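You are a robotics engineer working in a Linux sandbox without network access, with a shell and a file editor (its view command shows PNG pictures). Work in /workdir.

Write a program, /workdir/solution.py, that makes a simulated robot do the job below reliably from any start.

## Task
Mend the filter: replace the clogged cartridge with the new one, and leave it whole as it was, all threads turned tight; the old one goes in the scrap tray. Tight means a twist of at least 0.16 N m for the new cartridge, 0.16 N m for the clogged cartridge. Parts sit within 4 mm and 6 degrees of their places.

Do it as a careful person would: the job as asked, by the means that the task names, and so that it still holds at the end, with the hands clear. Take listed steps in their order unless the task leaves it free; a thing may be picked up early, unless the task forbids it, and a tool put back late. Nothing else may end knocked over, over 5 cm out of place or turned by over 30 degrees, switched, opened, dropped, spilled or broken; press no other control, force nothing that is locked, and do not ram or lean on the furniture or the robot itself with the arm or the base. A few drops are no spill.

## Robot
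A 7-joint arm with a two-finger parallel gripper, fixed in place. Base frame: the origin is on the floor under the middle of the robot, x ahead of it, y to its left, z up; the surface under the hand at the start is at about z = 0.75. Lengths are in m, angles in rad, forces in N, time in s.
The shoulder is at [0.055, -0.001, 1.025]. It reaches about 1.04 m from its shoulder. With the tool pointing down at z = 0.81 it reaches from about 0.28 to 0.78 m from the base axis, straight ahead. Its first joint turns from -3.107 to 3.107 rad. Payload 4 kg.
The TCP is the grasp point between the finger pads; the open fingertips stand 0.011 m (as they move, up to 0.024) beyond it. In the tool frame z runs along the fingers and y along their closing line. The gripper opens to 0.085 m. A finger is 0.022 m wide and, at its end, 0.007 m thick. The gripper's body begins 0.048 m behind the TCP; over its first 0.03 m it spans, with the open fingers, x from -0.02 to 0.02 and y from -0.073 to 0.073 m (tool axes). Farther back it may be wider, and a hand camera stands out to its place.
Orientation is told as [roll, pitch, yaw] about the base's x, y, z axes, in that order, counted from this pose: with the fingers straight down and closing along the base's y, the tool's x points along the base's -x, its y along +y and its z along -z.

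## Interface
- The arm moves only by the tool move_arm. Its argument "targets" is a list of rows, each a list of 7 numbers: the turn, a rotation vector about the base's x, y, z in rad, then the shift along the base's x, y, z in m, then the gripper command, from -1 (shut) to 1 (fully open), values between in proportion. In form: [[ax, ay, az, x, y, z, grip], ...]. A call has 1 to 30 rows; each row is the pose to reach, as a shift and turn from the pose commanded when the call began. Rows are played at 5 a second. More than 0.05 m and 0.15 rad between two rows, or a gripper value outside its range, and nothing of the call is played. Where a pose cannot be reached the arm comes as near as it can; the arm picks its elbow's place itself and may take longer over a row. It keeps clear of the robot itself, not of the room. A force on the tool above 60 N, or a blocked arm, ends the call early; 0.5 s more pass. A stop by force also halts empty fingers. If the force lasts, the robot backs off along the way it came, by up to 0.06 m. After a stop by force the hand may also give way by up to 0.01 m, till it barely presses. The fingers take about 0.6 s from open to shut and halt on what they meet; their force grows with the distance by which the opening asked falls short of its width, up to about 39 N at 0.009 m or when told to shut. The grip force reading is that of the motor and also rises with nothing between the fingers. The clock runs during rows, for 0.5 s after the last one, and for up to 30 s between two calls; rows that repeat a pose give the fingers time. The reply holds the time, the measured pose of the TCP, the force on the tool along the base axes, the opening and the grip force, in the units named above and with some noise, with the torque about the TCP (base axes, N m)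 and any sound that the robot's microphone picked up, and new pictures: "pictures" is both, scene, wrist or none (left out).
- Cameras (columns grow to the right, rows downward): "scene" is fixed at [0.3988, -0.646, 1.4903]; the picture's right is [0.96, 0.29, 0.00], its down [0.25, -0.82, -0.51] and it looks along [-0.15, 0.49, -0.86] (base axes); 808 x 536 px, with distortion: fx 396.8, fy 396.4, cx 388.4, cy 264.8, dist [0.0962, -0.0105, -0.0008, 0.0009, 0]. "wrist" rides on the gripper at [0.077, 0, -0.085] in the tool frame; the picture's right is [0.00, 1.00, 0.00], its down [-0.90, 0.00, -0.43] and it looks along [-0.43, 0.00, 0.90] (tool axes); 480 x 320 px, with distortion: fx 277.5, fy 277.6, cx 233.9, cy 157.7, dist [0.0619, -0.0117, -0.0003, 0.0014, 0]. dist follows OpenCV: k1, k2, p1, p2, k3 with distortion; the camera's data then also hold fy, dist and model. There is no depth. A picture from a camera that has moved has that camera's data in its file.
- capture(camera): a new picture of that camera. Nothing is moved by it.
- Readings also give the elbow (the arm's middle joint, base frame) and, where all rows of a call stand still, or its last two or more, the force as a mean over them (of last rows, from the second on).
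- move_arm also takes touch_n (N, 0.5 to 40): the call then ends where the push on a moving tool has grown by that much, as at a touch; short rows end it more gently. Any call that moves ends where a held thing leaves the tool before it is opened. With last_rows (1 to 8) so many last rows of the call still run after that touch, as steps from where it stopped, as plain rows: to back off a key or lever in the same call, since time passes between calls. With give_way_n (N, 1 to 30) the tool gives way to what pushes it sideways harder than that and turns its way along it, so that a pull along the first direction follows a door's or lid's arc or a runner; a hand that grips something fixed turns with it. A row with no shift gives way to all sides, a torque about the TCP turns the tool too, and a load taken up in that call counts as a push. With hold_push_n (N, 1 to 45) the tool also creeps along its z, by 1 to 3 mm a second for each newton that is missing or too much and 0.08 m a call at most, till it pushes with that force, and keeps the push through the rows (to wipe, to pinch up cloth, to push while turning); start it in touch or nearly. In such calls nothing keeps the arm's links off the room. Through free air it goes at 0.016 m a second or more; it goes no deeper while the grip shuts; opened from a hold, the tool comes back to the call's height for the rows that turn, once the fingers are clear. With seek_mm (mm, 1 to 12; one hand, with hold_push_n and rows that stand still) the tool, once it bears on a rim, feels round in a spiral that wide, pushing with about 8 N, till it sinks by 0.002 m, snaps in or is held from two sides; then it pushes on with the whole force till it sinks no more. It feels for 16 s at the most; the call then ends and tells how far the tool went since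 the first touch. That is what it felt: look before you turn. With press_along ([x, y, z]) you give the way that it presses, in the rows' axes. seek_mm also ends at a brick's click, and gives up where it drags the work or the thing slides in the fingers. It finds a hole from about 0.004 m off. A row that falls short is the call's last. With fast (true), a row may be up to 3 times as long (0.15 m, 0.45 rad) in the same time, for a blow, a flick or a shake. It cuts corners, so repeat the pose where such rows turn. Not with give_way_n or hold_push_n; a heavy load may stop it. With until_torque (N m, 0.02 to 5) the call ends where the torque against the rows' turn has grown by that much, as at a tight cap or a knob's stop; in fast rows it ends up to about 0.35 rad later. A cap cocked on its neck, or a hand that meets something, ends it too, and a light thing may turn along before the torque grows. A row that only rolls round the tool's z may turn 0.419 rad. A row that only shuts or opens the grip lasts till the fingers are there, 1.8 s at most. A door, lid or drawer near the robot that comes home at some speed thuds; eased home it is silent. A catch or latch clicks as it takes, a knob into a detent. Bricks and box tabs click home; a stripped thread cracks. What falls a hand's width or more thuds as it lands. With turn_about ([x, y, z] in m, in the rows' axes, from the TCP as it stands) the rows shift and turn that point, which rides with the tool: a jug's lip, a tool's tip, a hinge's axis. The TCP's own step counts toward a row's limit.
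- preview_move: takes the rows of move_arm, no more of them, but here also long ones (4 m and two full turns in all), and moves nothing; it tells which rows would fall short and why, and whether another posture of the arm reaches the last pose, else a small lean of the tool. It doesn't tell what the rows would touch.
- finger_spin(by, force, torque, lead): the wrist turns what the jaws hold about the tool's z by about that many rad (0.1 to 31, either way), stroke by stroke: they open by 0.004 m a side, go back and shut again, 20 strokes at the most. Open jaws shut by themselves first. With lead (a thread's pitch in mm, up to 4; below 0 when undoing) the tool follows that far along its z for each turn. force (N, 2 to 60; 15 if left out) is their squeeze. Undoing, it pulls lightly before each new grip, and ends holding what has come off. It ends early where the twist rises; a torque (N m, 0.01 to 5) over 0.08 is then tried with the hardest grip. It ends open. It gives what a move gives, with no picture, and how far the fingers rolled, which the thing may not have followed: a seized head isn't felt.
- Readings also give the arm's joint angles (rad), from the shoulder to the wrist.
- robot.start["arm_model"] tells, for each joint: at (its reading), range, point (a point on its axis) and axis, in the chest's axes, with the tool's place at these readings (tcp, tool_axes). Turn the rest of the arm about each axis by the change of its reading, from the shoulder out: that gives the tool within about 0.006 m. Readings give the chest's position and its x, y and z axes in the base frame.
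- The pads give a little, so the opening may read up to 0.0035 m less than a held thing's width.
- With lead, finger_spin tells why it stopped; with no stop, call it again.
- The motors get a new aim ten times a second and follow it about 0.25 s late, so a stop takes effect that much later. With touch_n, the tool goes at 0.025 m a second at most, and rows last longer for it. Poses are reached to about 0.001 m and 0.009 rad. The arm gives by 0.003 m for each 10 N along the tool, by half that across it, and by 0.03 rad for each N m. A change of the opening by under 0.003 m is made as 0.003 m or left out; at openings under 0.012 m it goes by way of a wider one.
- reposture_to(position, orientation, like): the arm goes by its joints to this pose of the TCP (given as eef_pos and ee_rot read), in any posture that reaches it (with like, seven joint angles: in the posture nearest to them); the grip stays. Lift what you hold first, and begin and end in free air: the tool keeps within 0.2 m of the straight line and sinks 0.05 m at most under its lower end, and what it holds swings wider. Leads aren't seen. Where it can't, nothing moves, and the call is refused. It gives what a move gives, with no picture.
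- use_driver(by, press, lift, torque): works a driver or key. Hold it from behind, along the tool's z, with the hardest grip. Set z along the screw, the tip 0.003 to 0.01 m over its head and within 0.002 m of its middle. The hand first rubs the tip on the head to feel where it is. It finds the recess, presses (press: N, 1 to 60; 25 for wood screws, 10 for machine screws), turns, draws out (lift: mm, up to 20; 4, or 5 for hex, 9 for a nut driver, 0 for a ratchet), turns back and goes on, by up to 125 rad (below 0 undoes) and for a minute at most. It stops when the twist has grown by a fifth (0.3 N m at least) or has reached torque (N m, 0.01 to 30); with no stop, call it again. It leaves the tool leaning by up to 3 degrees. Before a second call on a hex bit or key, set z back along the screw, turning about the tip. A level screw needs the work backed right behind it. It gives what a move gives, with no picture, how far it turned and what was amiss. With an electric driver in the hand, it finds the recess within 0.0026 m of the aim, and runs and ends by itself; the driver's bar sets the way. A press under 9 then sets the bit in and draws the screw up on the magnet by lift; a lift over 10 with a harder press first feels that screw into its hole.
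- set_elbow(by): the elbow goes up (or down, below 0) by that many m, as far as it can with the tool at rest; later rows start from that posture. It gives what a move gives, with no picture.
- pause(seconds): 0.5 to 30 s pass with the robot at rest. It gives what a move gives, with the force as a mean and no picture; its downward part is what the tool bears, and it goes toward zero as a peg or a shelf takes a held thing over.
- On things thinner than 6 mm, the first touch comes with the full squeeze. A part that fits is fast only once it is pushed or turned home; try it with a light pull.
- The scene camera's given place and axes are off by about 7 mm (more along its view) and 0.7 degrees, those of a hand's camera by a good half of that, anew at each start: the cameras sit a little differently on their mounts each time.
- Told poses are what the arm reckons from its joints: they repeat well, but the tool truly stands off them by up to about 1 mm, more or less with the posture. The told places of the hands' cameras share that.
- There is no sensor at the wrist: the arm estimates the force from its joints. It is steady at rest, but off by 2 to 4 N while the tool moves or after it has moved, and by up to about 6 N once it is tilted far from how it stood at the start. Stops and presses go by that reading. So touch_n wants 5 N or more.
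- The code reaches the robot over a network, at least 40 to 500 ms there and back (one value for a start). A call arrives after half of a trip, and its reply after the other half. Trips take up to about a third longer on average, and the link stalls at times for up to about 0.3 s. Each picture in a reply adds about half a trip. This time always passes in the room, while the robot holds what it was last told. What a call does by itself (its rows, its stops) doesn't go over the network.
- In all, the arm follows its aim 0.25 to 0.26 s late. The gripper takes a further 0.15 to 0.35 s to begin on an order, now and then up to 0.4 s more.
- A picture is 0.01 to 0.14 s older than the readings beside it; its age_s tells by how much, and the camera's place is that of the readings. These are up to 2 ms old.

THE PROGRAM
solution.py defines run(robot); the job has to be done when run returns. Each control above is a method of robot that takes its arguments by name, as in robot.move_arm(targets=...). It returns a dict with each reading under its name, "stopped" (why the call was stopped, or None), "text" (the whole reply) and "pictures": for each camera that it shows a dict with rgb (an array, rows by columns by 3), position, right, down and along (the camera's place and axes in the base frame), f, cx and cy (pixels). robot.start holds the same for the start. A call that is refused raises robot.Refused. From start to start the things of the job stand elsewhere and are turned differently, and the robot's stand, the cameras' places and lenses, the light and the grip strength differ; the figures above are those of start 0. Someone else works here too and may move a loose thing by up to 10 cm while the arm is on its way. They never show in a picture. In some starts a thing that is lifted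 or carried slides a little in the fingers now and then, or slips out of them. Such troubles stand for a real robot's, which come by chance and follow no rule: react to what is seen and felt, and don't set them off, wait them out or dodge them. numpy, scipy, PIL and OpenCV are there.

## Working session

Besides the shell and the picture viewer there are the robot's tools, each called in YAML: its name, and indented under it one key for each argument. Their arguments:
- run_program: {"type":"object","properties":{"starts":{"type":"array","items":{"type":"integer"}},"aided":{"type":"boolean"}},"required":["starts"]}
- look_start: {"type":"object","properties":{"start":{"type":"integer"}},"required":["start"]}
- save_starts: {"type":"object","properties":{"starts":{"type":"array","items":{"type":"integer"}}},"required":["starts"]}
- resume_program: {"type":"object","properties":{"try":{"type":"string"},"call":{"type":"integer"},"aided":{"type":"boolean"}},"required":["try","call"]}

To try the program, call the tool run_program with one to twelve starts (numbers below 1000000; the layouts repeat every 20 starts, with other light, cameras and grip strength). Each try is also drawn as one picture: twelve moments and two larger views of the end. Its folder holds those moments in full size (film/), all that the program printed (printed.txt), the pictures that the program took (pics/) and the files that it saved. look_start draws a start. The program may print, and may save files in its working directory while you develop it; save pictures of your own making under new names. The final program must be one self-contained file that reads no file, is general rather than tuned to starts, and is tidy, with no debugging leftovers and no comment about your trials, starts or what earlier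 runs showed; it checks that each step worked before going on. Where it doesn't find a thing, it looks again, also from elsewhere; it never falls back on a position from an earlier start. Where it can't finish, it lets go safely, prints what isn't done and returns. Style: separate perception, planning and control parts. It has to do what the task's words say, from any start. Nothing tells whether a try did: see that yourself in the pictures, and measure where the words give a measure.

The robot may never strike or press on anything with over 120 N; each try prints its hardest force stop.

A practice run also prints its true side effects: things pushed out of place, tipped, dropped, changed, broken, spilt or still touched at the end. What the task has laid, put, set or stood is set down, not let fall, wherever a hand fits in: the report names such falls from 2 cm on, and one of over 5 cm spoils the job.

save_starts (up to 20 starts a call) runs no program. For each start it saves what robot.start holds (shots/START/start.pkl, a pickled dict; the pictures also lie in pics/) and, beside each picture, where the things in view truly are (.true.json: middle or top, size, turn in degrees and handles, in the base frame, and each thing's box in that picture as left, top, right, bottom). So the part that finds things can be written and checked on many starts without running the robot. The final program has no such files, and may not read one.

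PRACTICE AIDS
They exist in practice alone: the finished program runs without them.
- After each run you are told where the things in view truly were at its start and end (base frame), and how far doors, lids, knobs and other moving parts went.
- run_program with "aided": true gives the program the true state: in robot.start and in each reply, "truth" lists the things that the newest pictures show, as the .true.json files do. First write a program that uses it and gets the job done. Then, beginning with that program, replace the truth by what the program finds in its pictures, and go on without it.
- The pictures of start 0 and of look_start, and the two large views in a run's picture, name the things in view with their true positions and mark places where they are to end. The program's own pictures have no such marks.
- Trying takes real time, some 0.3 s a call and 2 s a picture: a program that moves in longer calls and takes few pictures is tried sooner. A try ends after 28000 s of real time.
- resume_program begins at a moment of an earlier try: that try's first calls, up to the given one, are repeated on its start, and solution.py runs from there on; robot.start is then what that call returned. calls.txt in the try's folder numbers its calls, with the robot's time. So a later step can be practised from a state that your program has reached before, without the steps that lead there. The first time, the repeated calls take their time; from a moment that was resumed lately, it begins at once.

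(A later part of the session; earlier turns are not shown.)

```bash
            note('regrip', arm.pose.p - straight.p)
            arm.set_opening(0.072)
            arm.move([straight], 0.005)

    def tighten(self):
        """Screws the cartridge on until the torque is met twice with no turning in between."""
        for _ in range(8):
            rolled, stop = self.arm.spin(20.0, torque=TIGHTENING)
            self.wound += rolled
            if "torque" in stop and rolled < 0.1:
                note('wound', self.wound)
                if self.wound < THREAD_ANGLE - 2.5:
                    raise Trouble("the new cartridge jams before it is home")
                return
        raise Trouble("the new cartridge does not turn tight")

    def fit_new(self):
        self.arm.set_opening(MAX_OPENING)
        view = self.look_into_pot()
        new = self.on_stud("new", view)
        if new:
            self.unscrew("new", new)
        else:
            self.take_upright("new")
        self.lower_over_stud()
        self.start_thread()
        self.tighten()
        self.withdraw()

    def close_filter(self):
        layout = self.layout
        self.open_filter()
        self.look_into_pot()
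        self.pick_up("lid")
        self.set_upright(at_height(layout.pot.p, LID_ON_Z), tolerance=0.005)
        self.rise(0.03)
        lid = need(self.spot("lid", [self.look()]), "the lid is not seen on the pot")
        note('final', lid.p - layout.pot.p)
        if apart(lid.p, layout.pot.p) > 0.003 or not stands(lid):
            raise Trouble("the lid does not sit in the middle")


def attempt(job, step, errors, tries=6):
    """Runs a step, freeing the hand and trying again after trouble; gives the last trouble."""
    trouble = None
    for _ in range(tries):
        try:
            if trouble:
                job.recover()
            step()
            return None
        except errors as error:
            trouble = error
            note('TROUBLE', trouble); print('TROUBLE', CALLS[0], trouble)
    return trouble


def run(robot):
    job, errors = Job(robot), (Trouble, robot.Refused)
    steps = [("find the parts", job.survey),
             ("stand the new cartridge up", job.stand_up),
             ("take the lid off", job.open_filter),
             ("put the clogged cartridge in the scrap tray", job.remove_old),
             ("screw the new cartridge on tight", job.fit_new),
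             ("put the lid back", job.close_filter)]
    for index, (_, step) in enumerate(steps):
        trouble = attempt(job, step, errors)
        if trouble:
            for clear_up in (job.recover, job.give_up):
                if not attempt(job, clear_up, errors, tries=1):
                    break
            print(f"Not done: {'; '.join(name for name, _ in steps[index:])} ({trouble}).")
            return
    print("Done.")
EOF
dev/build.sh /dev/null
cat > dev/t9.py <<'EOF'
exec(open('/workdir/dev/pt.py').read())
import glob
def note(tag,*a,**k):
    if tag in('lid','cartridge'): print('    ',tag,np.round(a,2),end=' ')
for d in sorted(glob.glob('runs/025_*')+glob.glob('runs/024_*')):
    L=load2(d); op=calib(L)
    S=[(r,T) for tag,r,T in L if r['pictures']][-7:]; T=S[-1][1]
    V=[mkview(r,op) for r,_ in S]; pot=upright(T['clay filter pot']['centre']); print(d)
    t0=time.time()
    lid=find_lid(V[3:],pot); t=T['clay filter lid']
    print('lid',lid and (lid.advanced(0.0265).p-t['centre'])*1e3,lid and round(np.degrees(tilt_of(lid))),t['tilt'],t['foot_top_z'],'%.1fs'%(time.time()-t0))
    t=T.get('clogged cartridge')
    if t and t['tilt']>0 and t['centre'][2]>0:
        for vs in (V[3:],V[:2],V[:1]):
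            t0=time.time(); c=find_cartridge(vs,OLD,lambda p:apart(p,T['new cartridge']['centre'])>0.05 and apart(p,pot.p)<0.4)
            print('old',c and (middle_of(c)-t['centre'])*1e3,c and round(np.degrees(tilt_of(c))),t['tilt'],'%.1fs'%(time.time()-t0))
EOF
python dev/t9.py
```

```text
1819 solution.py
runs/024_start102
     lid [0.9 1.  1.1] lid [-0.6  0.7  0.5] 0 0 [0.75, 0.803] 1.4s
     cartridge [ 1.1 14. ] old [ 1.3 -0.3 -1.3] 32 33 2.8s
     cartridge [ 1.4 14. ] old [1.4 0.2 1.1] 30 33 2.8s
     cartridge [ 1.5 14. ] old [ -5.1   0.5 -14.4] 40 33 1.5s
runs/024_start103
     lid [0.9 1.  1. ] lid [-0.5  0.   0.5] 0 0 [0.75, 0.803] 1.3s
     cartridge [ 1.3 14. ] old [ 0.  -0.6  0.5] 37 39 2.5s
     cartridge [ 1.5 13. ] old [ 0.2 -0.5 -0.5] 37 39 1.7s
     cartridge [1.6 9. ] old [-0.1 -0.1 -1.3] 37 39 0.7s
runs/024_start108
     lid [0.9 1.  1.  0.2] lid [-0.1 -1.9  0.5] 0 0 [0.75, 0.803] 1.7s
     cartridge [ 1.3 14. ] old [3.1 6.3 7.7] 28 40 3.6s
     cartridge [ 1.4 13. ] old [2.9 3.  3.5] 35 40 1.7s
     cartridge [1.3 9. ] old [ -3.    4.3 -25.1] 43 40 0.7s
runs/024_start109
     lid [0.9 1.  1. ] lid [-0.9  0.3  0.5] 0 0 [0.75, 0.803] 1.9s
     cartridge [ 1.3 13. ] old [-1.5 -1.4 -1.9] 41 41 2.2s
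     cartridge [ 1.5 13. ] old [-1.8 -0.3 -0.8] 40 41 2.9s
     cartridge [1.6 9. ] old [ -1.5   4.4 -14.5] 49 41 1.1s
runs/024_start110
     lid [0.9 1.  1.1 0.2] lid [0.  0.7 0.5] 0 0 [0.75, 0.803] 2.4s
     cartridge [ 1.1 14. ] old [3.1 0.5 4.8] 34 40 3.2s
     cartridge [ 1.4 14. ] old [ 1.9  0.5 -0.9] 38 40 2.0s
     cartridge [1.6 9. ] old [ 2.   0.6 -1. ] 37 40 0.7s
runs/024_start111
     lid [0.9 1.  1.1 0.2] lid [-1.  -0.4  0.5] 0 0 [0.75, 0.803] 1.7s
     cartridge [ 1.1 14. ] old [ 0.9 -1.3  1.3] 32 35 2.3s
     cartridge [ 1.5 13. ] old [-0.  -1.5 -1.4] 33 35 1.7s
     cartridge [1.6 9. ] old [ 0.4 -1.5 -1. ] 33 35 0.7s
runs/024_start113
     lid [0.9 1.  1.1] lid [-0.2  1.3  0.5] 0 0 [0.75, 0.803] 1.2s
     cartridge [ 1.3 14. ] old [ 0.5 -0.6 -3. ] 39 38 3.1s
     cartridge [ 1.6 13. ] old [ 0.5 -0.3 -1.5] 38 38 1.5s
     cartridge [1.6 9. ] old [ -1.3   3.4 -17.6] 42 38 0.8s
runs/024_start117
     lid [0.8 1.  1.1 0.2] lid [ 1.3 -0.1  0.5] 0 0 [0.75, 0.803] 1.2s
     cartridge [ 1.4 14. ] old [-1.3  0.9 -1. ] 37 41 5.6s
     cartridge [ 1.4 13. ] old [-2.7 -1.  -1.7] 40 41 3.1s
     cartridge [1.4 9. ] old [ -5.8  -5.5 -44.2] 51 41 1.3s
runs/025_start122
     lid [1.  1.1 0.3 1.  1.1 1.  0.2] lid [-1.1  1.   2. ] 0 0 [0.89, 0.943] 2.6s
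runs/025_start123
     lid [0.9 1.  1.1] lid [-0.1  0.5  0.5] 0 0 [0.75, 0.803] 2.4s
     cartridge [ 1.4 14. ] old [-0.3 -0.5  1. ] 110 111 4.9s
     cartridge [ 1.6 13. ] old [-0.7 -0.4 -0.8] 111 111 1.7s
     cartridge [1.4 2. ] old [ -7.2   4.  -23.6] 92 111 0.1s
runs/025_start128
     lid [0.8] lid [-0.8 -0.1 -0.9] 58 58 [0.721, 0.963] 2.0s
runs/025_start129
     lid [1.  1.1 0.3 1.  1.1 1.  0.2] lid [2.1 0.1 1.9] 0 0 [0.89, 0.943] 2.0s
runs/025_start130
     lid [0.8 0.8 0.5 1.  1.1 1.  0.1] lid [1.6 0.3 1.7] 0 0 [0.89, 0.943] 1.8s
runs/025_start131
     lid [1.  1.  1.1] lid [-0.3  0.3  0.5] 0 0 [0.75, 0.803] 1.8s
     cartridge [ 1.1 14. ] old [-0.8  0.9  1.5] 8 7 3.4s
     cartridge [ 0.8 13. ] old None None 7 2.6s
     cartridge [ 0.9 13. ] old [-11.6  -3.7  -0.1] 24 7 1.7s
runs/025_start133
     lid [0.8] lid [ 0.5 -0.8 -0.7] 60 60 [0.73, 0.953] 2.2s
runs/025_start135
     lid [0.9 1.  0.3 0.9 1.  1.  0.3] lid [1.5 0.6 1.9] 0 0 [0.89, 0.943] 2.0s
runs/025_start137
     lid [0.8 1.  1.  0.2] lid [ 2.3 -0.8  0.5] 0 0 [0.75, 0.803] 1.8s
runs/025_start139
     lid [0.4 0.3 0.4 1.  1.1 1.  0.3] lid [ 0.8 -1.5  2.1] 0 0 [0.89, 0.943] 2.0s
```

```bash
cd /workdir && ls -la . src dev && wc -l src/* && cat dev/build.sh dev/binj.sh dev/ed.py
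```

```text
.:
total 116
drwxr-xr-x  9 agent agent  4096 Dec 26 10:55 .
drwxr-xr-x 22 root  root   4096 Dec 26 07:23 ..
drwxr-xr-x  2 agent agent  4096 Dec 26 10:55 dev
drwxr-xr-x  2 agent agent  4096 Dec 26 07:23 pics
drwxr-xr-x 92 agent agent  4096 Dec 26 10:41 runs
drwxr-xr-x 22 agent agent  4096 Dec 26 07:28 shots
-rw-r--r--  1 agent agent 81330 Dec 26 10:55 solution.py
drwxr-xr-x  2 agent agent  4096 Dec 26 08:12 src
drwxr-xr-x  2 agent agent  4096 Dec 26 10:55 src_v1
drwxr-xr-x  3 agent agent  4096 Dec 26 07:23 start0

dev:
total 12824
drwxr-xr-x 2 agent agent    4096 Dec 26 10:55 .
drwxr-xr-x 9 agent agent    4096 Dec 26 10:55 ..
-rw-r--r-- 1 agent agent    2761 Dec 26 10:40 _inj.py
-rw-r--r-- 1 agent agent  611110 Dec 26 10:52 a.png
-rw-r--r-- 1 agent agent    1885 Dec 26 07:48 arm0.py
-rwxr-xr-x 1 agent agent     114 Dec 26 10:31 binj.sh
-rwxr-xr-x 1 agent agent     276 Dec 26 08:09 build.sh
-rw-r--r-- 1 agent agent    2005 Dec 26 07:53 cstat.py
-rw-r--r-- 1 agent agent     513 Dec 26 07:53 data.py
-rw-r--r-- 1 agent agent     999 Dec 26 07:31 e1.py
-rw-r--r-- 1 agent agent     602 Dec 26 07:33 e2.py
-rw-r--r-- 1 agent agent    1374 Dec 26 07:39 e3.py
-rw-r--r-- 1 agent agent     754 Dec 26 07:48 e4.py
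-rw-r--r-- 1 agent agent     386 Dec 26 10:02 ed.py
-rw-r--r-- 1 agent agent    1068 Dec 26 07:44 handshape.py
-rw-r--r-- 1 agent agent    2731 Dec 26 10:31 inject.py
-rw-r--r-- 1 agent agent   26719 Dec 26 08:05 lay.pkl
-rw-r--r-- 1 agent agent    1036 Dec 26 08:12 lg.py
-rw-r--r-- 1 agent agent 2393650 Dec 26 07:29 m0.png
-rw-r--r-- 1 agent agent 2405748 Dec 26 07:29 m1.png
-rw-r--r-- 1 agent agent 2408323 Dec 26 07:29 m2.png
-rw-r--r-- 1 agent agent 2630643 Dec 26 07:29 m3.png
-rw-r--r-- 1 agent agent 2498286 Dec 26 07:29 m4.png
-rw-r--r-- 1 agent agent     656 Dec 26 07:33 mont.py
-rw-r--r-- 1 agent agent     673 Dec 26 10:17 pics.py
-rw-r--r-- 1 agent agent    2118 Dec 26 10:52 pt.py
-rw-r--r-- 1 agent agent    1443 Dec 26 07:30 rect.py
-rw-r--r-- 1 agent agent    1287 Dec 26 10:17 scan.py
-rw-r--r-- 1 agent agent     798 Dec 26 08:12 sh.py
-rw-r--r-- 1 agent agent    2275 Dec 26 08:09 suffix.py
-rw-r--r-- 1 agent agent    1864 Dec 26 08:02 t1.py
-rw-r--r-- 1 agent agent    1045 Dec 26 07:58 t2.py
-rw-r--r-- 1 agent agent    1008 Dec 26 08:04 t3.py
-rw-r--r-- 1 agent agent     625 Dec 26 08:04 t4.py
-rw-r--r-- 1 agent agent     732 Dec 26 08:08 t5.py
-rw-r--r-- 1 agent agent     934 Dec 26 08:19 t6.py
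-rw-r--r-- 1 agent agent    1060 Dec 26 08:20 t7.py
-rw-r--r-- 1 agent agent     367 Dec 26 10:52 t8.py
-rw-r--r-- 1 agent agent    1004 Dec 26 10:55 t9.py
-rw-r--r-- 1 agent agent     615 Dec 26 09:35 tr.py
-rw-r--r-- 1 agent agent     807 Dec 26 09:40 x1.py
-rw-r--r-- 1 agent agent    1922 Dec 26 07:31 xlib.py

src:
total 100
drwxr-xr-x 2 agent agent  4096 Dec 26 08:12 .
drwxr-xr-x 9 agent agent  4096 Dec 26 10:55 ..
-rw-r--r-- 1 agent agent  5238 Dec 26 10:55 a_head.py
-rw-r--r-- 1 agent agent 25373 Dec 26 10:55 b_perc.py
-rw-r--r-- 1 agent agent  3406 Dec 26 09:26 c_kin.py
-rw-r--r-- 1 agent agent 17047 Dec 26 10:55 d_plan.py
-rw-r--r-- 1 agent agent  5523 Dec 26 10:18 e_arm.py
-rw-r--r-- 1 agent agent 22468 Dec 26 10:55 f_job.py
  169 src/a_head.py
  515 src/b_perc.py
   80 src/c_kin.py
  366 src/d_plan.py
  131 src/e_arm.py
  507 src/f_job.py
 1768 total
#!/bin/bash
cd /workdir
cat src/a_head.py src/b_perc.py src/c_kin.py src/d_plan.py src/e_arm.py src/f_job.py > solution.py
if [ "$1" != "final" ]; then cat "$@" dev/suffix.py >> solution.py; fi
python -c "import ast;ast.parse(open('solution.py').read())" && wc -l solution.py
#!/bin/bash
cd /workdir
sed "s/__SCEN__/$1/; s/__STOP__/$2/" dev/inject.py > dev/_inj.py
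dev/build.sh dev/_inj.py
def sub(path, old, new):
    s=open(path).read(); assert s.count(old)==1,(path,old,s.count(old)); open(path,'w').write(s.replace(old,new))
def between(path, start, end, new):
    s=open(path).read(); i=s.index(start); j=s.index(end,i); open(path,'w').write(s[:i]+new+s[j:])
A,B,C,D,E,F=['/workdir/src/'+x for x in ('a_head.py','b_perc.py','c_kin.py','d_plan.py','e_arm.py','f_job.py')]
```

```bash
cd /workdir && cat src/f_job.py
```

```text
OVERVIEWS = ((0.0, 0.40, 0.05), (0.38, 0.52, -0.05), (0.0, 0.55, -0.3), (-0.45, 0.55, -0.15))
LABELS = {"lid": "the lid", "new": "the new cartridge", "old": "the clogged cartridge"}
WIDTHS = {"lid": KNOB_WIDTH, "new": 2 * BODY_RADIUS, "old": 2 * BODY_RADIUS}
MATERIALS = {"new": NEW, "old": OLD}
TIGHTENING = 0.22                       # N m, with a margin over the 0.16 asked for
OVER_RIM = RIM_Z + 0.022                # a load's lowest point when it passes over the pot


def overview(direction, aside=0.0, radius=0.40, lean=0.05):
    eye = at_height(SHOULDER + radius * bearing(direction + aside), 1.33)
    return within_reach(camera_pose(eye, direction + aside + np.pi, lean - CAMERA_SLANT))


def need(found, complaint):
    if found is None:
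        raise Trouble(complaint)
    return found


@dataclass
class Load:
    """What the fingers hold: its name in the layout and its pose in the tool frame."""
    name: str
    held: Pose

    @property
    def shape(self):
        if self.name == "lid":
            return LID_SHAPE
        cap, body = cartridge_shape(MATERIALS[self.name])
        return [body] if standing_tilt(self.held) < 0.4 else [cap, body]

    @property
    def balls(self):
        return lid_balls(self.held) if self.name == "lid" else cartridge_balls(self.held)

    def lowest(self, tool):
        pieces = [(None, ring(0.08, 0.0))] if self.name == "lid" else cartridge_shape(NEW)
        return min(tool.compose(self.held).place(corners)[:, 2].min() for _, corners in pieces)


class Scout:
    """Moves the hand about the table and keeps track of where things are."""

    def __init__(self, robot):
        self.arm, self.scene = Arm(robot), robot.start["pictures"]["scene"]
        self.optics, self.layout = Optics(np.zeros(6)), Layout()
        self.load = None

    def way_to(self, goal):
        arm = self.arm
        balls = np.vstack([hand_balls(arm.width)] + ([self.load.balls] if self.load else []))
        lowest = TABLE_Z if self.load else TABLE_Z + CARTRIDGE_LENGTH + 0.04
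        return plan_transit(self.layout, arm.pose, goal, balls, arm.roll, lowest)

    def travel(self, *goals):
        """Goes to the first of the goals to which there is a way, and gives its number."""
        self.arm.raise_elbow()
        for index, goal in enumerate(goals):
            way = self.way_to(goal)
            if way:
                self.arm.move(way, 0.02 if self.load else 0.035)
                return index
        raise Trouble("there is no clear way for the arm")

    def hover(self, point, heading):
        self.travel(within_reach(Pose(point, tool_axes(heading))))

    def rise(self, by):
        if by > 0.002:
            self.arm.move([within_reach(self.arm.pose.shifted(UP * by), 0.0)], 0.015)

    def look(self):
        return View(self.arm.picture(), self.optics, self.arm.pose, self.arm.width)

    def look_around(self):
        views = []
        for stance in OVERVIEWS:
            self.travel(overview(azimuth(self.layout.pot.p), *stance))
            views.append(self.look())
        return views

    def find_filter(self):
        arm = self.arm
        guess, _ = guess_disc([View(self.scene, Optics(np.zeros(6)))], LID_ON_Z + LID_EDGE,
                              arm.pose.p, 0.7)
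        sweep = azimuth(arm.pose.p) + np.array([0.0, 0.7, -0.7, 1.4, -1.4])
        for direction in ([azimuth(guess.p)] if guess else []) + list(sweep):
            arm.reposture(overview(direction))
            arm.move([overview(direction)])
            lid = find_round([self.look()], LID_ON_SHAPE, LID_ON_Z,
                             SHOULDER + 0.53 * bearing(direction), 0.4, least=0.4)
            if lid:
                return lid
        raise Trouble("the filter is nowhere to be seen")

    def survey(self):
        """Calibrates the hand camera on the lid and maps the table."""
        arm, lid = self.arm, self.find_filter()
        direction = azimuth(lid.p)
        poses = [overview(direction, *stance) for stance in OVERVIEWS]
        poses += [within_reach(looking_at(lid.p + UP * LID_DOME, 0.21, direction + np.pi + side))
                  for side in (1.6, -1.6)]
        shots = []
        for pose in poses:
            arm.move(route(arm.pose, pose, arm.roll))
            shots.append((arm.picture(), self.optics, arm.pose, arm.width))
        lid, support = calibrate([View(*shot) for shot in shots], lid)
        note('calib', support, self.optics.mount, lid=lid)
        if support < 0.7:
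            raise Trouble("the views of the lid do not agree")
        views, pot = [View(*shot) for shot in shots[:len(OVERVIEWS)]], upright(lid.p)
        leaflet = find_leaflet(views, pot)
        things = [np.vstack([lid.place(LID_SHAPE[0][1]), pot.place(ring(0.08, 0.0))])]
        things += [leaflet.place(LEAFLET_SHAPE[0][1])] if leaflet else []
        self.layout = Layout(find_table(views, pot, things), pot, lid, leaflet=leaflet)
        self.spot_tray(views)
        self.spot("new", views)

    def spot_tray(self, views):
        layout = replace(self.layout, tray=None, new=None, old=None)
        places = grid(layout.pot.p, 0.5, 0.012)
        places = places[(table_margin(layout.table, places) > 0.02)
                        & (layout.floor_gap(places) > 0.04)]
        tray = find_tray(views, places)
        self.layout.tray = tray or self.layout.tray
        return tray

    def spot(self, name, views):
        """Notes where the views show the lid or a cartridge; None if they do not."""
        layout, prior = self.layout, getattr(self.layout, name)
        other = layout.old if name == "new" else layout.new

        def allowed(point):
            return (table_margin(layout.table, point) > -0.05
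                    and (layout.lid_is_aside or not layout.in_pot(point))
                    and (other is None or cartridge_gap(other, point) > 0.012))

        found = (find_lid(views, layout.pot, prior) if name == "lid"
                 else find_cartridge(views, MATERIALS[name], allowed, prior))
        setattr(layout, name, found)
        return found

    def locate(self, name):
        """Where the lid or a cartridge is; if that is not known, the table is searched."""
        if getattr(self.layout, name) is None:
            views = self.look_around()
            self.spot_tray(views)
            if not self.spot(name, views) and name != "lid" and self.layout.lid_is_aside:
                self.spot(name, [self.look_into_pot(roll) for roll in (-1.5, 1.5)])
        return need(getattr(self.layout, name), f"{LABELS[name]} is not to be seen")

    def look_into_pot(self, roll=0.0):
        """Measures anew where the open pot stands, and gives the view into it."""
        layout = self.layout
        for _ in range(3):
            expected = layout.pot
            self.hover(at_height(expected.p, RIM_Z + 0.115), azimuth(expected.p) + np.pi + roll)
            view = self.look()
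            layout.pot = need(find_round([view], POT_SHAPE, TABLE_Z, expected.p, 0.13),
                              "the pot is not to be seen")
            if apart(layout.pot.p, expected.p) < 0.01:
                return view
        raise Trouble("the pot is never where it was seen")

    def on_stud(self, name, view):
        """The cartridge if the view shows it upright on the stud, else None."""
        pot = self.layout.pot
        found = find_cartridge([view], MATERIALS[name], lambda point: apart(point, pot.p) < 0.006,
                               upright(pot.p, SEAT_Z), SEAT_Z)
        return found if found and stands(found) else None


class Handler(Scout):
    """Takes things and sets them down."""

    def __init__(self, robot):
        super().__init__(robot)
        self.failed_grasps = []
        self.lid_heading = 0.0

    def check_load(self):
        """Looks how the load sits in the fingers, and gives the view past it."""
        if not self.arm.holds(WIDTHS[self.load.name]):
            raise Trouble(f"{LABELS[self.load.name]} has left the fingers")
        view = self.look()
        self.load.held = find_held(view, self.load.shape, self.load.held) or self.load.held
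        view.hide(self.arm.pose.compose(self.load.held).place(
            np.vstack([ring(CAP_RADIUS + 0.004, z) for z in (-0.005, CARTRIDGE_LENGTH)])))
        return view

    def take(self, name, grasp):
        arm = self.arm
        self.failed_grasps.append(grasp.tool)
        arm.move([grasp.tool.advanced(-0.04)], 0.015)
        left = arm.feel_towards(grasp.tool, touch=8.0)
        note('take', left)
        if left > 0.005:
            raise Trouble("something is in the way of the fingers")
        arm.set_opening(0.0)
        if not arm.holds(WIDTHS[name]):
            raise Trouble(f"the fingers did not close on {LABELS[name]}")
        self.failed_grasps.pop()
        self.load = Load(name, grasp.held)
        setattr(self.layout, name, None)

    def lift(self):
        """Lifts the load off what it rests on, and right out of the pot if it is in there."""
        arm, load, layout = self.arm, self.load, self.layout
        if load.name == "lid" or not layout.in_pot(arm.pose.p):
            self.rise(0.025 if load.name == "lid" else 0.015)
        elif arm.is_anchored():
            self.load = None
            raise Trouble(f"{LABELS[load.name]} is stuck in the pot")
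        else:
            inward = at_height(layout.pot.p - middle_of(arm.pose.compose(load.held)), 0.0)
            arm.move([arm.pose.shifted(0.3 * inward + 0.015 * UP)], 0.01)
            self.rise(OVER_RIM - load.lowest(arm.pose))

    def pick_up(self, name):
        """Takes the lid or a cartridge from wherever it is, after a close look at it."""
        for looks in range(1, 6):
            planned, around = self.locate(name), replace(self.layout, **{name: None})
            grasp = need(plan_lid_grasp(around, planned, self.lid_heading) if name == "lid"
                         else plan_cartridge_grasp(around, planned, self.failed_grasps),
                         f"there is no way to grasp {LABELS[name]}")
            note('grasp', grasp.cost, np.degrees(standing_tilt(grasp.held)), grasp.opening)
            self.arm.set_opening(grasp.opening)
            self.travel(within_reach(grasp.tool.advanced(-0.09 if name == "lid" else -0.075), 0.0))
            seen = self.spot(name, [self.look()])
            if not seen:
                continue
            aligned = Pose(seen.p, turn(np.cross(planned.R[:, 2], seen.R[:, 2])) @ planned.R)
            tool = aligned.compose(planned.inverse()).compose(grasp.tool)
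            if max(np.linalg.norm(tool.p - grasp.tool.p),
                   np.linalg.norm(seen.R[:, 2] - planned.R[:, 2]) / 12) < 0.004 + 0.002 * looks:
                self.take(name, replace(grasp, tool=tool))
                self.lift()
                return
        raise Trouble(f"{LABELS[name]} is never where it was seen")

    def lower_onto(self, z, tolerance):
        """Lowers the load until it bears, which has to be about at height z, and lets go."""
        arm, load, beyond = self.arm, self.load, 0.02
        goal = arm.pose.shifted(-UP * (load.lowest(arm.pose) - z + beyond))
        left = arm.feel_towards(goal, beyond)
        note('down', left - beyond)
        if left < 0.002 or not arm.holds(WIDTHS[load.name]):
            raise Trouble(f"{LABELS[load.name]} found nothing to bear on")
        if left > beyond + tolerance:
            raise Trouble(f"something lies where {LABELS[load.name]} was to go")
        setattr(self.layout, load.name, settled(arm.pose.compose(load.held), z))
        self.load = None
        arm.set_opening(0.072)
        arm.move([within_reach(arm.pose.advanced(-0.06), 0.0)], 0.015)

    def set_down(self, goals, z=TABLE_Z, tolerance=0.018):
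        """Sets the load down at the first of the tool poses to which there is a way."""
        goals, planned = [goal.shifted(UP * 0.03) for goal in goals], self.load.held
        goal = goals[self.travel(*goals)]
        self.check_load()
        corrected = goal.compose(planned).compose(self.load.held.inverse())
        if np.linalg.norm(turn_between(goal.R, corrected.R)) < 0.06:
            corrected = goal.shifted(goal.R @ (planned.p - self.load.held.p))
        self.arm.move([within_reach(corrected, 0.0)], 0.01)
        self.lower_onto(z, tolerance)

    def set_upright(self, foot, tolerance=0.018):
        goal = plan_upright(self.layout, self.arm.pose, self.load.held, foot)
        self.set_down([goal], foot[2], tolerance)

    def put_aside(self):
        """Sets the load on a free part of the table, upright if that can be done."""
        self.check_load()
        held, here = self.load.held, self.arm.pose.p
        if self.load.name == "lid":
            self.set_upright(need(plan_lid_place(self.layout), "there is no room for the lid").p)
            return
        goals = []
        if standing_tilt(held) < MAX_STANDING_TILT + 0.05:
            goals = plan_stand(self.layout, held, here)
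        self.set_down(goals or plan_lay(self.layout, held, here))

    def stand_up(self, name="new"):
        for _ in range(4):
            if stands(self.locate(name)):
                return
            self.pick_up(name)
            self.put_aside()
        raise Trouble(f"{LABELS[name]} could not be stood up")

    def take_upright(self, name):
        for _ in range(3):
            self.stand_up(name)
            self.pick_up(name)
            if standing_tilt(self.load.held) < 0.15:
                return
            self.put_aside()
        raise Trouble(f"{LABELS[name]} does not stay upright")

    def withdraw(self):
        """Takes the empty hand up and out of the way."""
        arm, self.load = self.arm, None
        if arm.width > 0.02:
            arm.set_opening(min(max(arm.width + 0.015, 0.066), MAX_OPENING))
        arm.follow([within_reach(arm.pose.advanced(-0.05), 0.0)], 0.015)
        self.rise(RIM_Z + 0.08 - arm.pose.p[2])
        arm.set_opening(MAX_OPENING)

    def recover(self):
        """Frees the hand after trouble, letting nothing fall."""
        if self.load and self.arm.holds(WIDTHS[self.load.name]):
            self.lift()
            self.put_aside()
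        else:
            self.withdraw()

    def give_up(self):
        """Puts a load that is still in the hand straight down, and withdraws."""
        arm = self.arm
        if self.load and arm.holds(WIDTHS[self.load.name]):
            arm.feel_towards(Pose(at_height(arm.pose.p, TABLE_Z), arm.pose.R))
        self.withdraw()


class Job(Handler):
    """The steps of the repair; each looks how things stand, so it can be tried again."""

    def __init__(self, robot):
        super().__init__(robot)
        self.wound = THREAD_ANGLE       # how far the cartridge on the stud is screwed on

    def open_filter(self):
        layout = self.layout
        lid = self.locate("lid")
        if not layout.lid_is_aside:
            place = need(plan_lid_place(layout), "there is no room for the lid")
            knobs = [at_height(layout.pot.p, LID_ON_Z), lid.p, place.p] + UP * KNOB_GRIP
            self.lid_heading = plan_heading(replace(layout, lid=None), knobs, hand_balls(MAX_OPENING))
            self.pick_up("lid")
            self.put_aside()

    def unscrew(self, name, cartridge):
        """Undoes a cartridge, in short strokes near the thread's end, and lifts it out."""
        arm = self.arm
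        self.take(name, top_grasp(cartridge, TOP_GRIP, swing_and_heading(arm.pose.R)[1]))
        load, self.load = self.load, None
        for _ in range(20):
            if not arm.holds(WIDTHS[name]):
                raise Trouble(f"the fingers have lost {LABELS[name]}")
            if not arm.is_anchored():
                self.load, self.wound = load, 0.0
                self.rise(OVER_RIM + 0.004 - load.lowest(arm.pose))
                return
            self.wound += arm.spin(-float(np.clip(self.wound - 2.5, 1.1, 8.2)))[0]
            arm.set_opening(0.0)
        raise Trouble(f"{LABELS[name]} does not come off")

    def remove_old(self):
        layout = self.layout
        self.arm.set_opening(MAX_OPENING)
        old = self.on_stud("old", self.look_into_pot())
        if old:
            self.unscrew("old", old)
        elif layout.tray and layout.in_tray(middle_of(self.locate("old"))):
            return
        else:
            self.take_upright("old")
        self.put_in_tray()

    def put_in_tray(self):
        layout = self.layout
        for _ in range(4):
            expected = layout.tray or need(self.spot_tray(self.look_around()),
                                           "the tray is not to be seen")
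            point = expected.p + UP * (TRAY_FLOOR + TOP_GRIP)
            self.hover(point + UP * 0.09, plan_heading(layout, [point], hand_balls(0.072)))
            if not self.spot_tray([self.check_load()]):
                layout.tray = None
            elif apart(layout.tray.p, expected.p) < 0.02:
                break
        else:
            raise Trouble("the tray is never where it was seen")
        self.set_upright(layout.tray.p + UP * TRAY_FLOOR)
        self.rise(0.03)
        old = self.spot("old", [self.look()])
        if not (old and layout.in_tray(middle_of(old))):
            raise Trouble("the clogged cartridge is not seen in the tray")

    def over_stud(self, height):
        """The tool pose that has the held cartridge that far above the thread's start."""
        foot = self.arm.pose.compose(self.load.held)
        R = righted(foot).R if tilt_of(foot) > 0.04 else foot.R
        point = at_height(self.layout.pot.p, SEAT_Z + THREAD_LENGTH + height)
        return Pose(point, R).compose(self.load.held.inverse())

    def lower_over_stud(self):
        """Brings the held cartridge down until its thread bears on that of the stud."""
        arm, layout = self.arm, self.layout
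        for _ in range(3):
            expected = layout.pot
            heading = azimuth(expected.p) + np.pi + 1.8
            self.hover(at_height(expected.p, OVER_RIM + TOP_GRIP) + 0.035 * bearing(heading), heading)
            layout.pot = need(find_stud([self.check_load()], expected.p, 0.12),
                              "the stud is not to be seen")
            if apart(layout.pot.p, expected.p) < 0.02:
                break
        arm.move([within_reach(self.over_stud(OVER_RIM - SEAT_Z - THREAD_LENGTH), 0.0),
                  self.over_stud(0.07), self.over_stud(0.025)], 0.015)
        self.check_load()
        arm.move([self.over_stud(0.02)], 0.005)
        goal = self.over_stud(0.0)
        arm.feel_towards(goal.shifted(-UP * 0.008), 0.014)
        note('stud touch', arm.pose.p - goal.p)
        arm.play([arm.pose] * 6, hold_push_n=6)
        if arm.pose.p[2] - goal.p[2] > 0.003:
            stop = arm.play([arm.pose] * 3, hold_push_n=8, seek_mm=7)
            note('seek', arm.pose.p - goal.p, stop)

    def start_thread(self):
        """Turns the cartridge half a turn without letting go, and tries whether it holds."""
        arm, held = self.arm, self.load.held
        for _ in range(2):
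            foot = arm.pose.compose(held)
            arm.follow([Pose(foot.p, turn(-UP * angle) @ foot.R).compose(held.inverse())
                        for angle in np.arange(1, 7) * 0.3], hold_push_n=6)
        if not (arm.holds(WIDTHS["new"]) and arm.is_anchored()):
            raise Trouble("the new cartridge does not take on its thread")
        self.load, self.wound = None, 3.6
        straight = Pose(at_height(self.layout.pot.p, SEAT_Z + THREAD_LENGTH + TOP_GRIP),
                        tool_axes(swing_and_heading(arm.pose.R)[1]))
        if not arm.is_at(straight, 0.004):
            note('regrip', arm.pose.p - straight.p)
            arm.set_opening(0.072)
            arm.move([straight], 0.005)

    def tighten(self):
        """Screws the cartridge on until the torque is met twice with no turning in between."""
        for _ in range(8):
            rolled, stop = self.arm.spin(20.0, torque=TIGHTENING)
            self.wound += rolled
            if "torque" in stop and rolled < 0.1:
                note('wound', self.wound)
                if self.wound < THREAD_ANGLE - 2.5:
                    raise Trouble("the new cartridge jams before it is home")
                return
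        raise Trouble("the new cartridge does not turn tight")

    def fit_new(self):
        self.arm.set_opening(MAX_OPENING)
        view = self.look_into_pot()
        new = self.on_stud("new", view)
        if new:
            self.unscrew("new", new)
        else:
            self.take_upright("new")
        self.lower_over_stud()
        self.start_thread()
        self.tighten()
        self.withdraw()

    def close_filter(self):
        layout = self.layout
        self.open_filter()
        self.look_into_pot()
        self.pick_up("lid")
        self.set_upright(at_height(layout.pot.p, LID_ON_Z), tolerance=0.005)
        self.rise(0.03)
        lid = need(self.spot("lid", [self.look()]), "the lid is not seen on the pot")
        note('final', lid.p - layout.pot.p)
        if apart(lid.p, layout.pot.p) > 0.003 or not stands(lid):
            raise Trouble("the lid does not sit in the middle")


def attempt(job, step, errors, tries=6):
    """Runs a step, freeing the hand and trying again after trouble; gives the last trouble."""
    trouble = None
    for _ in range(tries):
        try:
            if trouble:
                job.recover()
            step()
            return None
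        except errors as error:
            trouble = error
            note('TROUBLE', trouble); print('TROUBLE', CALLS[0], trouble)
    return trouble


def run(robot):
    job, errors = Job(robot), (Trouble, robot.Refused)
    steps = [("find the parts", job.survey),
             ("stand the new cartridge up", job.stand_up),
             ("take the lid off", job.open_filter),
             ("put the clogged cartridge in the scrap tray", job.remove_old),
             ("screw the new cartridge on tight", job.fit_new),
             ("put the lid back", job.close_filter)]
    for index, (_, step) in enumerate(steps):
        trouble = attempt(job, step, errors)
        if trouble:
            for clear_up in (job.recover, job.give_up):
                if not attempt(job, clear_up, errors, tries=1):
                    break
            print(f"Not done: {'; '.join(name for name, _ in steps[index:])} ({trouble}).")
            return
    print("Done.")
```

```bash
cd /workdir && cat src/a_head.py src/c_kin.py src/e_arm.py
```

```text
"""Replace the clogged cartridge of a clay water filter.

The new cartridge is stood upright, the lid is set aside, the clogged cartridge is
unscrewed and stood in the scrap tray, the new one is screwed on tight and the lid
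is put back.  The file has four parts: geometry, perception, planning and control.
"""
from dataclasses import dataclass, replace
from itertools import product

import cv2
import numpy as np
from scipy.optimize import least_squares
from scipy.spatial.transform import Rotation

# =============================================================================
# Geometry
# =============================================================================

TABLE_Z = 0.75
UP = np.array([0.0, 0.0, 1.0])
TOOL_DOWN = np.diag([-1.0, 1.0, -1.0])
MAX_OPENING = 0.085

SHOULDER = np.array([0.055, 0.0, 1.025])
UPPER_ARM, FOREARM, HAND_LENGTH = 0.421, 0.314, 0.309
MAX_REACH = 0.722                       # from the shoulder to the wrist
CAMERA_AT = np.array([0.077, 0.0, -0.085])
CAMERA_AXIS = np.array([-0.431, 0.0, 0.902])
CAMERA_SLANT = np.arcsin(0.431)


def unit(v):
    return v / np.maximum(np.linalg.norm(v, axis=-1, keepdims=True), 1e-12)


def wrap(angle):
    return (angle + np.pi) % (2 * np.pi) - np.pi


def turn(rotvec):
    return Rotation.from_rotvec(rotvec).as_matrix()


def turn_between(a, b):
    """Rotation vector, in base axes, that takes orientation a to orientation b."""
    return Rotation.from_matrix(b @ a.T).as_rotvec()


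def bearing(angle):
    angle = np.asarray(angle, float)
    return np.stack([np.cos(angle), np.sin(angle), np.zeros_like(angle)], -1)


def at_height(xy, z):
    xy = np.asarray(xy, float)[..., :2]
    return np.concatenate([xy, np.broadcast_to(z, xy.shape[:-1])[..., None]], -1)


def apart(a, b):
    """Distance in the plane of the table."""
    return np.linalg.norm(np.asarray(a)[..., :2] - np.asarray(b)[..., :2], axis=-1)


def azimuth(point):
    point = np.asarray(point)
    return np.arctan2(point[..., 1] - SHOULDER[1], point[..., 0] - SHOULDER[0])


def tool_axes(heading, lean=0.0):
    """Tool down with its camera facing the heading, the fingers leant that way."""
    return turn(UP * heading) @ turn([0.0, -lean, 0.0]) @ TOOL_DOWN


def swing_and_heading(axes):
    """Splits a tool orientation into a tilt about a level axis and a heading."""
    pivot = np.cross(-UP, axes[:, 2])
    swing = unit(pivot) * np.arctan2(np.linalg.norm(pivot), -axes[2, 2])
    upright = turn(-swing) @ axes
    return swing, np.arctan2(-upright[1, 0], -upright[0, 0])


@dataclass
class Pose:
    p: np.ndarray
    R: np.ndarray

    def shifted(self, by):
        return Pose(self.p + by, self.R)

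    def advanced(self, by):
        return self.shifted(by * self.R[:, 2])

    @property
    def wrist(self):
        return self.p - HAND_LENGTH * self.R[:, 2]

    def moved(self, twist):
        """Shifted by the twist's first three numbers and turned by its last three."""
        return Pose(self.p + twist[:3], turn(twist[3:]) @ self.R)

    def place(self, points):
        return self.p + points @ self.R.T

    def compose(self, other):
        return Pose(self.place(other.p), self.R @ other.R)

    def inverse(self):
        return Pose(-self.p @ self.R, self.R.T)


def upright(xy, z=TABLE_Z, yaw=0.0):
    return Pose(at_height(xy, z), turn(UP * yaw))


def ring(radius, z, count=48):
    return at_height(radius * bearing(np.arange(count) * 2 * np.pi / count), z)


def fingertip_depth(opening):
    """How far the fingertips stand beyond the TCP."""
    return 0.024 - 0.013 * (opening / MAX_OPENING) ** 3


# The parts, each in a frame whose origin is the middle of its foot.
POT_RADIUS, POT_HEIGHT = 0.097, 0.140
BOWL_HEIGHTS, BOWL_RADII = (0.016, 0.06), (0.066, 0.084)
LID_HEIGHT, LID_DOME, LID_EDGE, LID_PLUG = 0.053, 0.027, 0.013, 0.008
KNOB_WIDTH = 0.036
SEAT_HEIGHT, STUD_HEIGHT = 0.021, 0.032
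WASHER_RADIUS, STUD_RADIUS = 0.016, 0.006
CARTRIDGE_LENGTH, BODY_RADIUS, CAP_RADIUS, CAP_LENGTH = 0.107, 0.025, 0.027, 0.018
TRAY_HALF, TRAY_HEIGHT, TRAY_FLOOR = np.array([0.075, 0.065]), 0.035, 0.004
LEAFLET_HALF, LEAFLET_HEIGHT, LEAFLET_LEAN, LEAFLET_DEPTH = 0.21, 0.265, 0.135, 0.195
RIM_Z = TABLE_Z + POT_HEIGHT
LID_ON_Z = RIM_Z - LID_PLUG
SEAT_Z = TABLE_Z + SEAT_HEIGHT
THREAD_LENGTH, THREAD_PITCH, THREAD_ANGLE = 0.005, 0.0018, 6 * np.pi


def lying(middle, yaw):
    """A cartridge on its side, its round end towards yaw."""
    R = turn(UP * yaw) @ turn([0.0, np.radians(92), 0.0])
    return Pose(at_height(middle, TABLE_Z + 0.026) - R[:, 2] * CARTRIDGE_LENGTH / 2, R)


def middle_of(cartridge):
    return cartridge.advanced(CARTRIDGE_LENGTH / 2).p


def tilt_of(part):
    return np.arccos(np.clip(part.R[2, 2], -1, 1))


def stands(part):
    return tilt_of(part) < 0.1


def righted(part):
    """The part swung upright about its foot by the shortest way."""
    return Pose(part.p, turn(-swing_and_heading(part.R @ TOOL_DOWN)[0]) @ part.R)


def settled(part, floor):
    """How a part comes to rest when it is let go in this pose just over a floor."""
    if tilt_of(part) < 0.45:
        return upright(part.p, floor)
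    yaw = np.arctan2(part.R[1, 2], part.R[0, 2])
    return lying(middle_of(part), yaw).shifted(UP * (floor - TABLE_Z))


# =============================================================================
# Planning
# =============================================================================

TOP_GRIP = CARTRIDGE_LENGTH - 0.021     # TCP above the foot when held from above
KNOB_GRIP = LID_HEIGHT - 0.001
STAND_OFF = 0.05                        # straight run-in before a side grasp


def arm_posture(p, R):
    """Wrist, elbow and joint angles of the elbow-up posture, for one pose or many."""
    z = R[..., 2]
    wrist = p - HAND_LENGTH * z
    span = np.linalg.norm(wrist - SHOULDER, axis=-1)
    d = np.clip(span, 0.15, UPPER_ARM + FOREARM - 1e-4)
    line = unit(wrist - SHOULDER)
    side = unit(np.cross(UP, line))
    rise = np.arccos((UPPER_ARM ** 2 + d ** 2 - FOREARM ** 2) / (2 * UPPER_ARM * d))[..., None]
    upper = np.cos(rise) * line + np.sin(rise) * np.cross(line, side)
    elbow = SHOULDER + UPPER_ARM * upper
    fore = unit(wrist - elbow)
    hinge = unit(np.cross(fore, z))

    def angle(a, b, about):
        return np.arctan2((np.cross(a, b) * about).sum(-1), (a * b).sum(-1))

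    joints = np.stack([azimuth(wrist), angle(UP, upper, side), np.zeros_like(d),
                       angle(upper, fore, side), -angle(side, hinge, fore),
                       angle(fore, z, hinge), -angle(np.cross(z, hinge), R[..., 0], z)], -1)
    return span, wrist, elbow, joints


def strain(p, R, free_roll=False):
    """0 for an easy pose, rising to 1 where the arm is at one of its limits."""
    span, _, _, q = arm_posture(p, R)
    ramps = [(span - 0.67) / (MAX_REACH - 0.67), (0.36 - span) / 0.08,
             (np.abs(q[..., 4]) - 1.6) / 0.8, (0.6 - q[..., 5]) / 0.3,
             (q[..., 5] - 1.7) / 0.25, (np.abs(q[..., 6]) - 2.2) / 0.55]
    return np.maximum(np.max(ramps[:-1] if free_roll else ramps, axis=0), 0.0)


def within_reach(pose, margin=0.008):
    """The pose, drawn in towards the robot if the wrist would be too far out."""
    offset = pose.wrist - SHOULDER
    allowed = np.sqrt(max((MAX_REACH - margin) ** 2 - offset[2] ** 2, 0.04))
    excess = np.hypot(*offset[:2]) - allowed
    return pose.shifted(-max(excess, 0.0) * bearing(azimuth(pose.wrist)))


def camera_pose(eye, heading, lean):
    """Tool pose that puts the hand camera at the given point."""
    R = tool_axes(heading, lean)
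    return Pose(eye - R @ CAMERA_AT, R)


def looking_at(target, distance, heading, lean=0.0):
    R = tool_axes(heading, lean)
    return camera_pose(target - distance * R @ CAMERA_AXIS, heading, lean)


def route(a, b, roll=None):
    """Poses from a to b.

    Given the last joint's reading at a, the hand turns the way that keeps that joint off
    its stop; else it turns the short way.
    """
    (swing_a, heading_a), (swing_b, heading_b) = swing_and_heading(a.R), swing_and_heading(b.R)
    expected = 0.0
    if roll is not None:
        expected = arm_posture(b.p, b.R)[3][6] - roll + wrap(azimuth(b.wrist) - azimuth(a.wrist))
    change = expected + wrap(heading_b - heading_a - expected)
    count = int(max(np.linalg.norm(b.p - a.p) / 0.03, abs(change) / 0.12,
                    np.linalg.norm(swing_b - swing_a) / 0.12)) + 1
    poses = []
    for t in np.arange(1, count) / count:
        R = turn(swing_a + t * (swing_b - swing_a)) @ tool_axes(heading_a + t * change)
        poses.append(within_reach(Pose(a.p + t * (b.p - a.p), R), margin=0.0))
    return poses + [b]



# =============================================================================
# Control
# =============================================================================

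class Trouble(Exception):
    """A step did not go as planned."""


def in_steps(start, poses, step):
    """The way through the poses, in steps short enough for one row each."""
    rows = []
    for pose in poses:
        shift, spin = pose.p - start.p, turn_between(start.R, pose.R)
        count = int(max(np.linalg.norm(shift) / step, np.linalg.norm(spin) / 0.135)) + 1
        rows += [start.moved(np.append(shift, spin) * (i + 1) / count) for i in range(count)]
        start = pose
    return rows


class Arm:
    """The robot's controls in terms of poses and openings."""

    def __init__(self, robot):
        self.robot, self.reading = robot, robot.start
        self.asked = MAX_OPENING

    @property
    def pose(self):
        R = Rotation.from_euler("xyz", self.reading["ee_rot"]).as_matrix() @ TOOL_DOWN
        return Pose(np.array(self.reading["eef_pos"], float), R)

    @property
    def width(self):
        return self.reading["grip_width"]

    @property
    def roll(self):
        return self.reading["joint angles"][6]

    def is_at(self, pose, near=0.003):
        here = self.pose
        return (np.linalg.norm(here.p - pose.p) < near
                and np.linalg.norm(turn_between(here.R, pose.R)) < 10 * near)

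    def holds(self, width):
        return self.asked == 0.0 and width - 0.005 < self.width < width + 0.007

    def rows(self, poses):
        start, grip = self.pose, 2 * self.asked / MAX_OPENING - 1
        return np.array([[*turn_between(start.R, pose.R), *(pose.p - start.p), grip]
                         for pose in poses]).tolist()

    def play(self, poses, **options):
        """Plays one call's rows; gives the reason if it did not end as it should."""
        width = self.width
        self.reading = self.robot.move_arm(targets=self.rows(poses), **options)
        if self.asked == 0.0 and self.width < width - 0.008:
            return "the held thing left the tool"
        return self.reading["stopped"] or "out of reach" * ("out of reach" in self.reading["text"])

    def follow(self, poses, step=0.035, **options):
        """Runs through the poses; gives the reason if the arm stopped on the way."""
        while poses:
            rows = in_steps(self.pose, poses, step)
            turns = [np.linalg.norm(turn_between(self.pose.R, row.R)) for row in rows[:28]]
            count = next((i for i, angle in enumerate(turns) if angle > 2.8), len(turns))
            stop = self.play(rows[:count] + [rows[count - 1]] * 2, **options)
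            if stop:
                return stop
            poses = rows[count:]
        return None

    def move(self, poses, step=0.035):
        stop = self.follow(poses, step)
        if not stop and not self.is_at(poses[-1]):
            stop = self.follow(poses[-1:], 0.01)
        if stop or not self.is_at(poses[-1], 0.006):
            raise Trouble(f"the arm did not get where it was sent ({stop or 'out of reach'})")

    def feel_towards(self, goal, expected=0.0, touch=6.0):
        """Moves straight at the goal until it touches; gives the distance left.

        A touch that comes sooner than expected is felt for again, to rule out a false one.
        """
        left = np.linalg.norm(goal.p - self.pose.p)
        for _ in range(4):
            stop = self.follow([goal], 0.004, touch_n=touch)
            before, left = left, np.linalg.norm(goal.p - self.pose.p)
            if not stop or left < expected + 0.003 or before - left < 0.002:
                break
        return left

    def set_opening(self, opening):
        self.asked = opening
        self.play([self.pose] * 3)

    def reposture(self, pose):
        self.reading = self.robot.reposture_to(
            position=pose.p.tolist(),
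            orientation=Rotation.from_matrix(pose.R @ TOOL_DOWN).as_euler("xyz").tolist(),
            like=arm_posture(pose.p, pose.R)[3].tolist())

    def raise_elbow(self):
        """Brings the elbow back up if it has swung out while the hand turned."""
        if abs(self.reading["joint angles"][2]) > 0.8:
            before = self.reading["joint angles"]
            self.reading = self.robot.set_elbow(by=0.3)
            note('elbow', before, self.reading["joint angles"], self.reading["stopped"])

    def spin(self, by, **options):
        """Turns what the fingers hold along its thread; gives the angle and why it ended early."""
        self.reading = self.robot.finger_spin(by=by, force=30, lead=np.sign(by) * 1000 * THREAD_PITCH,
                                              **options)
        self.asked = 0.0 if self.width < 2 * BODY_RADIUS + 0.003 else min(self.width, MAX_OPENING)
        note('spin', self.reading['fingers rolled'], self.reading['stopped'], self.pose.p)
        return self.reading["fingers rolled"], self.reading["stopped"] or ""

    def is_anchored(self):
        """Pulls lightly on what the fingers hold; it stays lifted if it is free."""
        start = self.pose
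        self.follow([start.shifted(UP * 0.012)], 0.002, touch_n=7)
        anchored = self.pose.p[2] - start.p[2] < 0.004
        note('pull', anchored, self.pose.p - start.p, self.reading['force'])
        if anchored and not self.is_at(start, 0.001):
            self.follow([start], 0.002)
        return anchored

    def picture(self):
        return self.robot.capture(camera="wrist")["pictures"]["wrist"]
```

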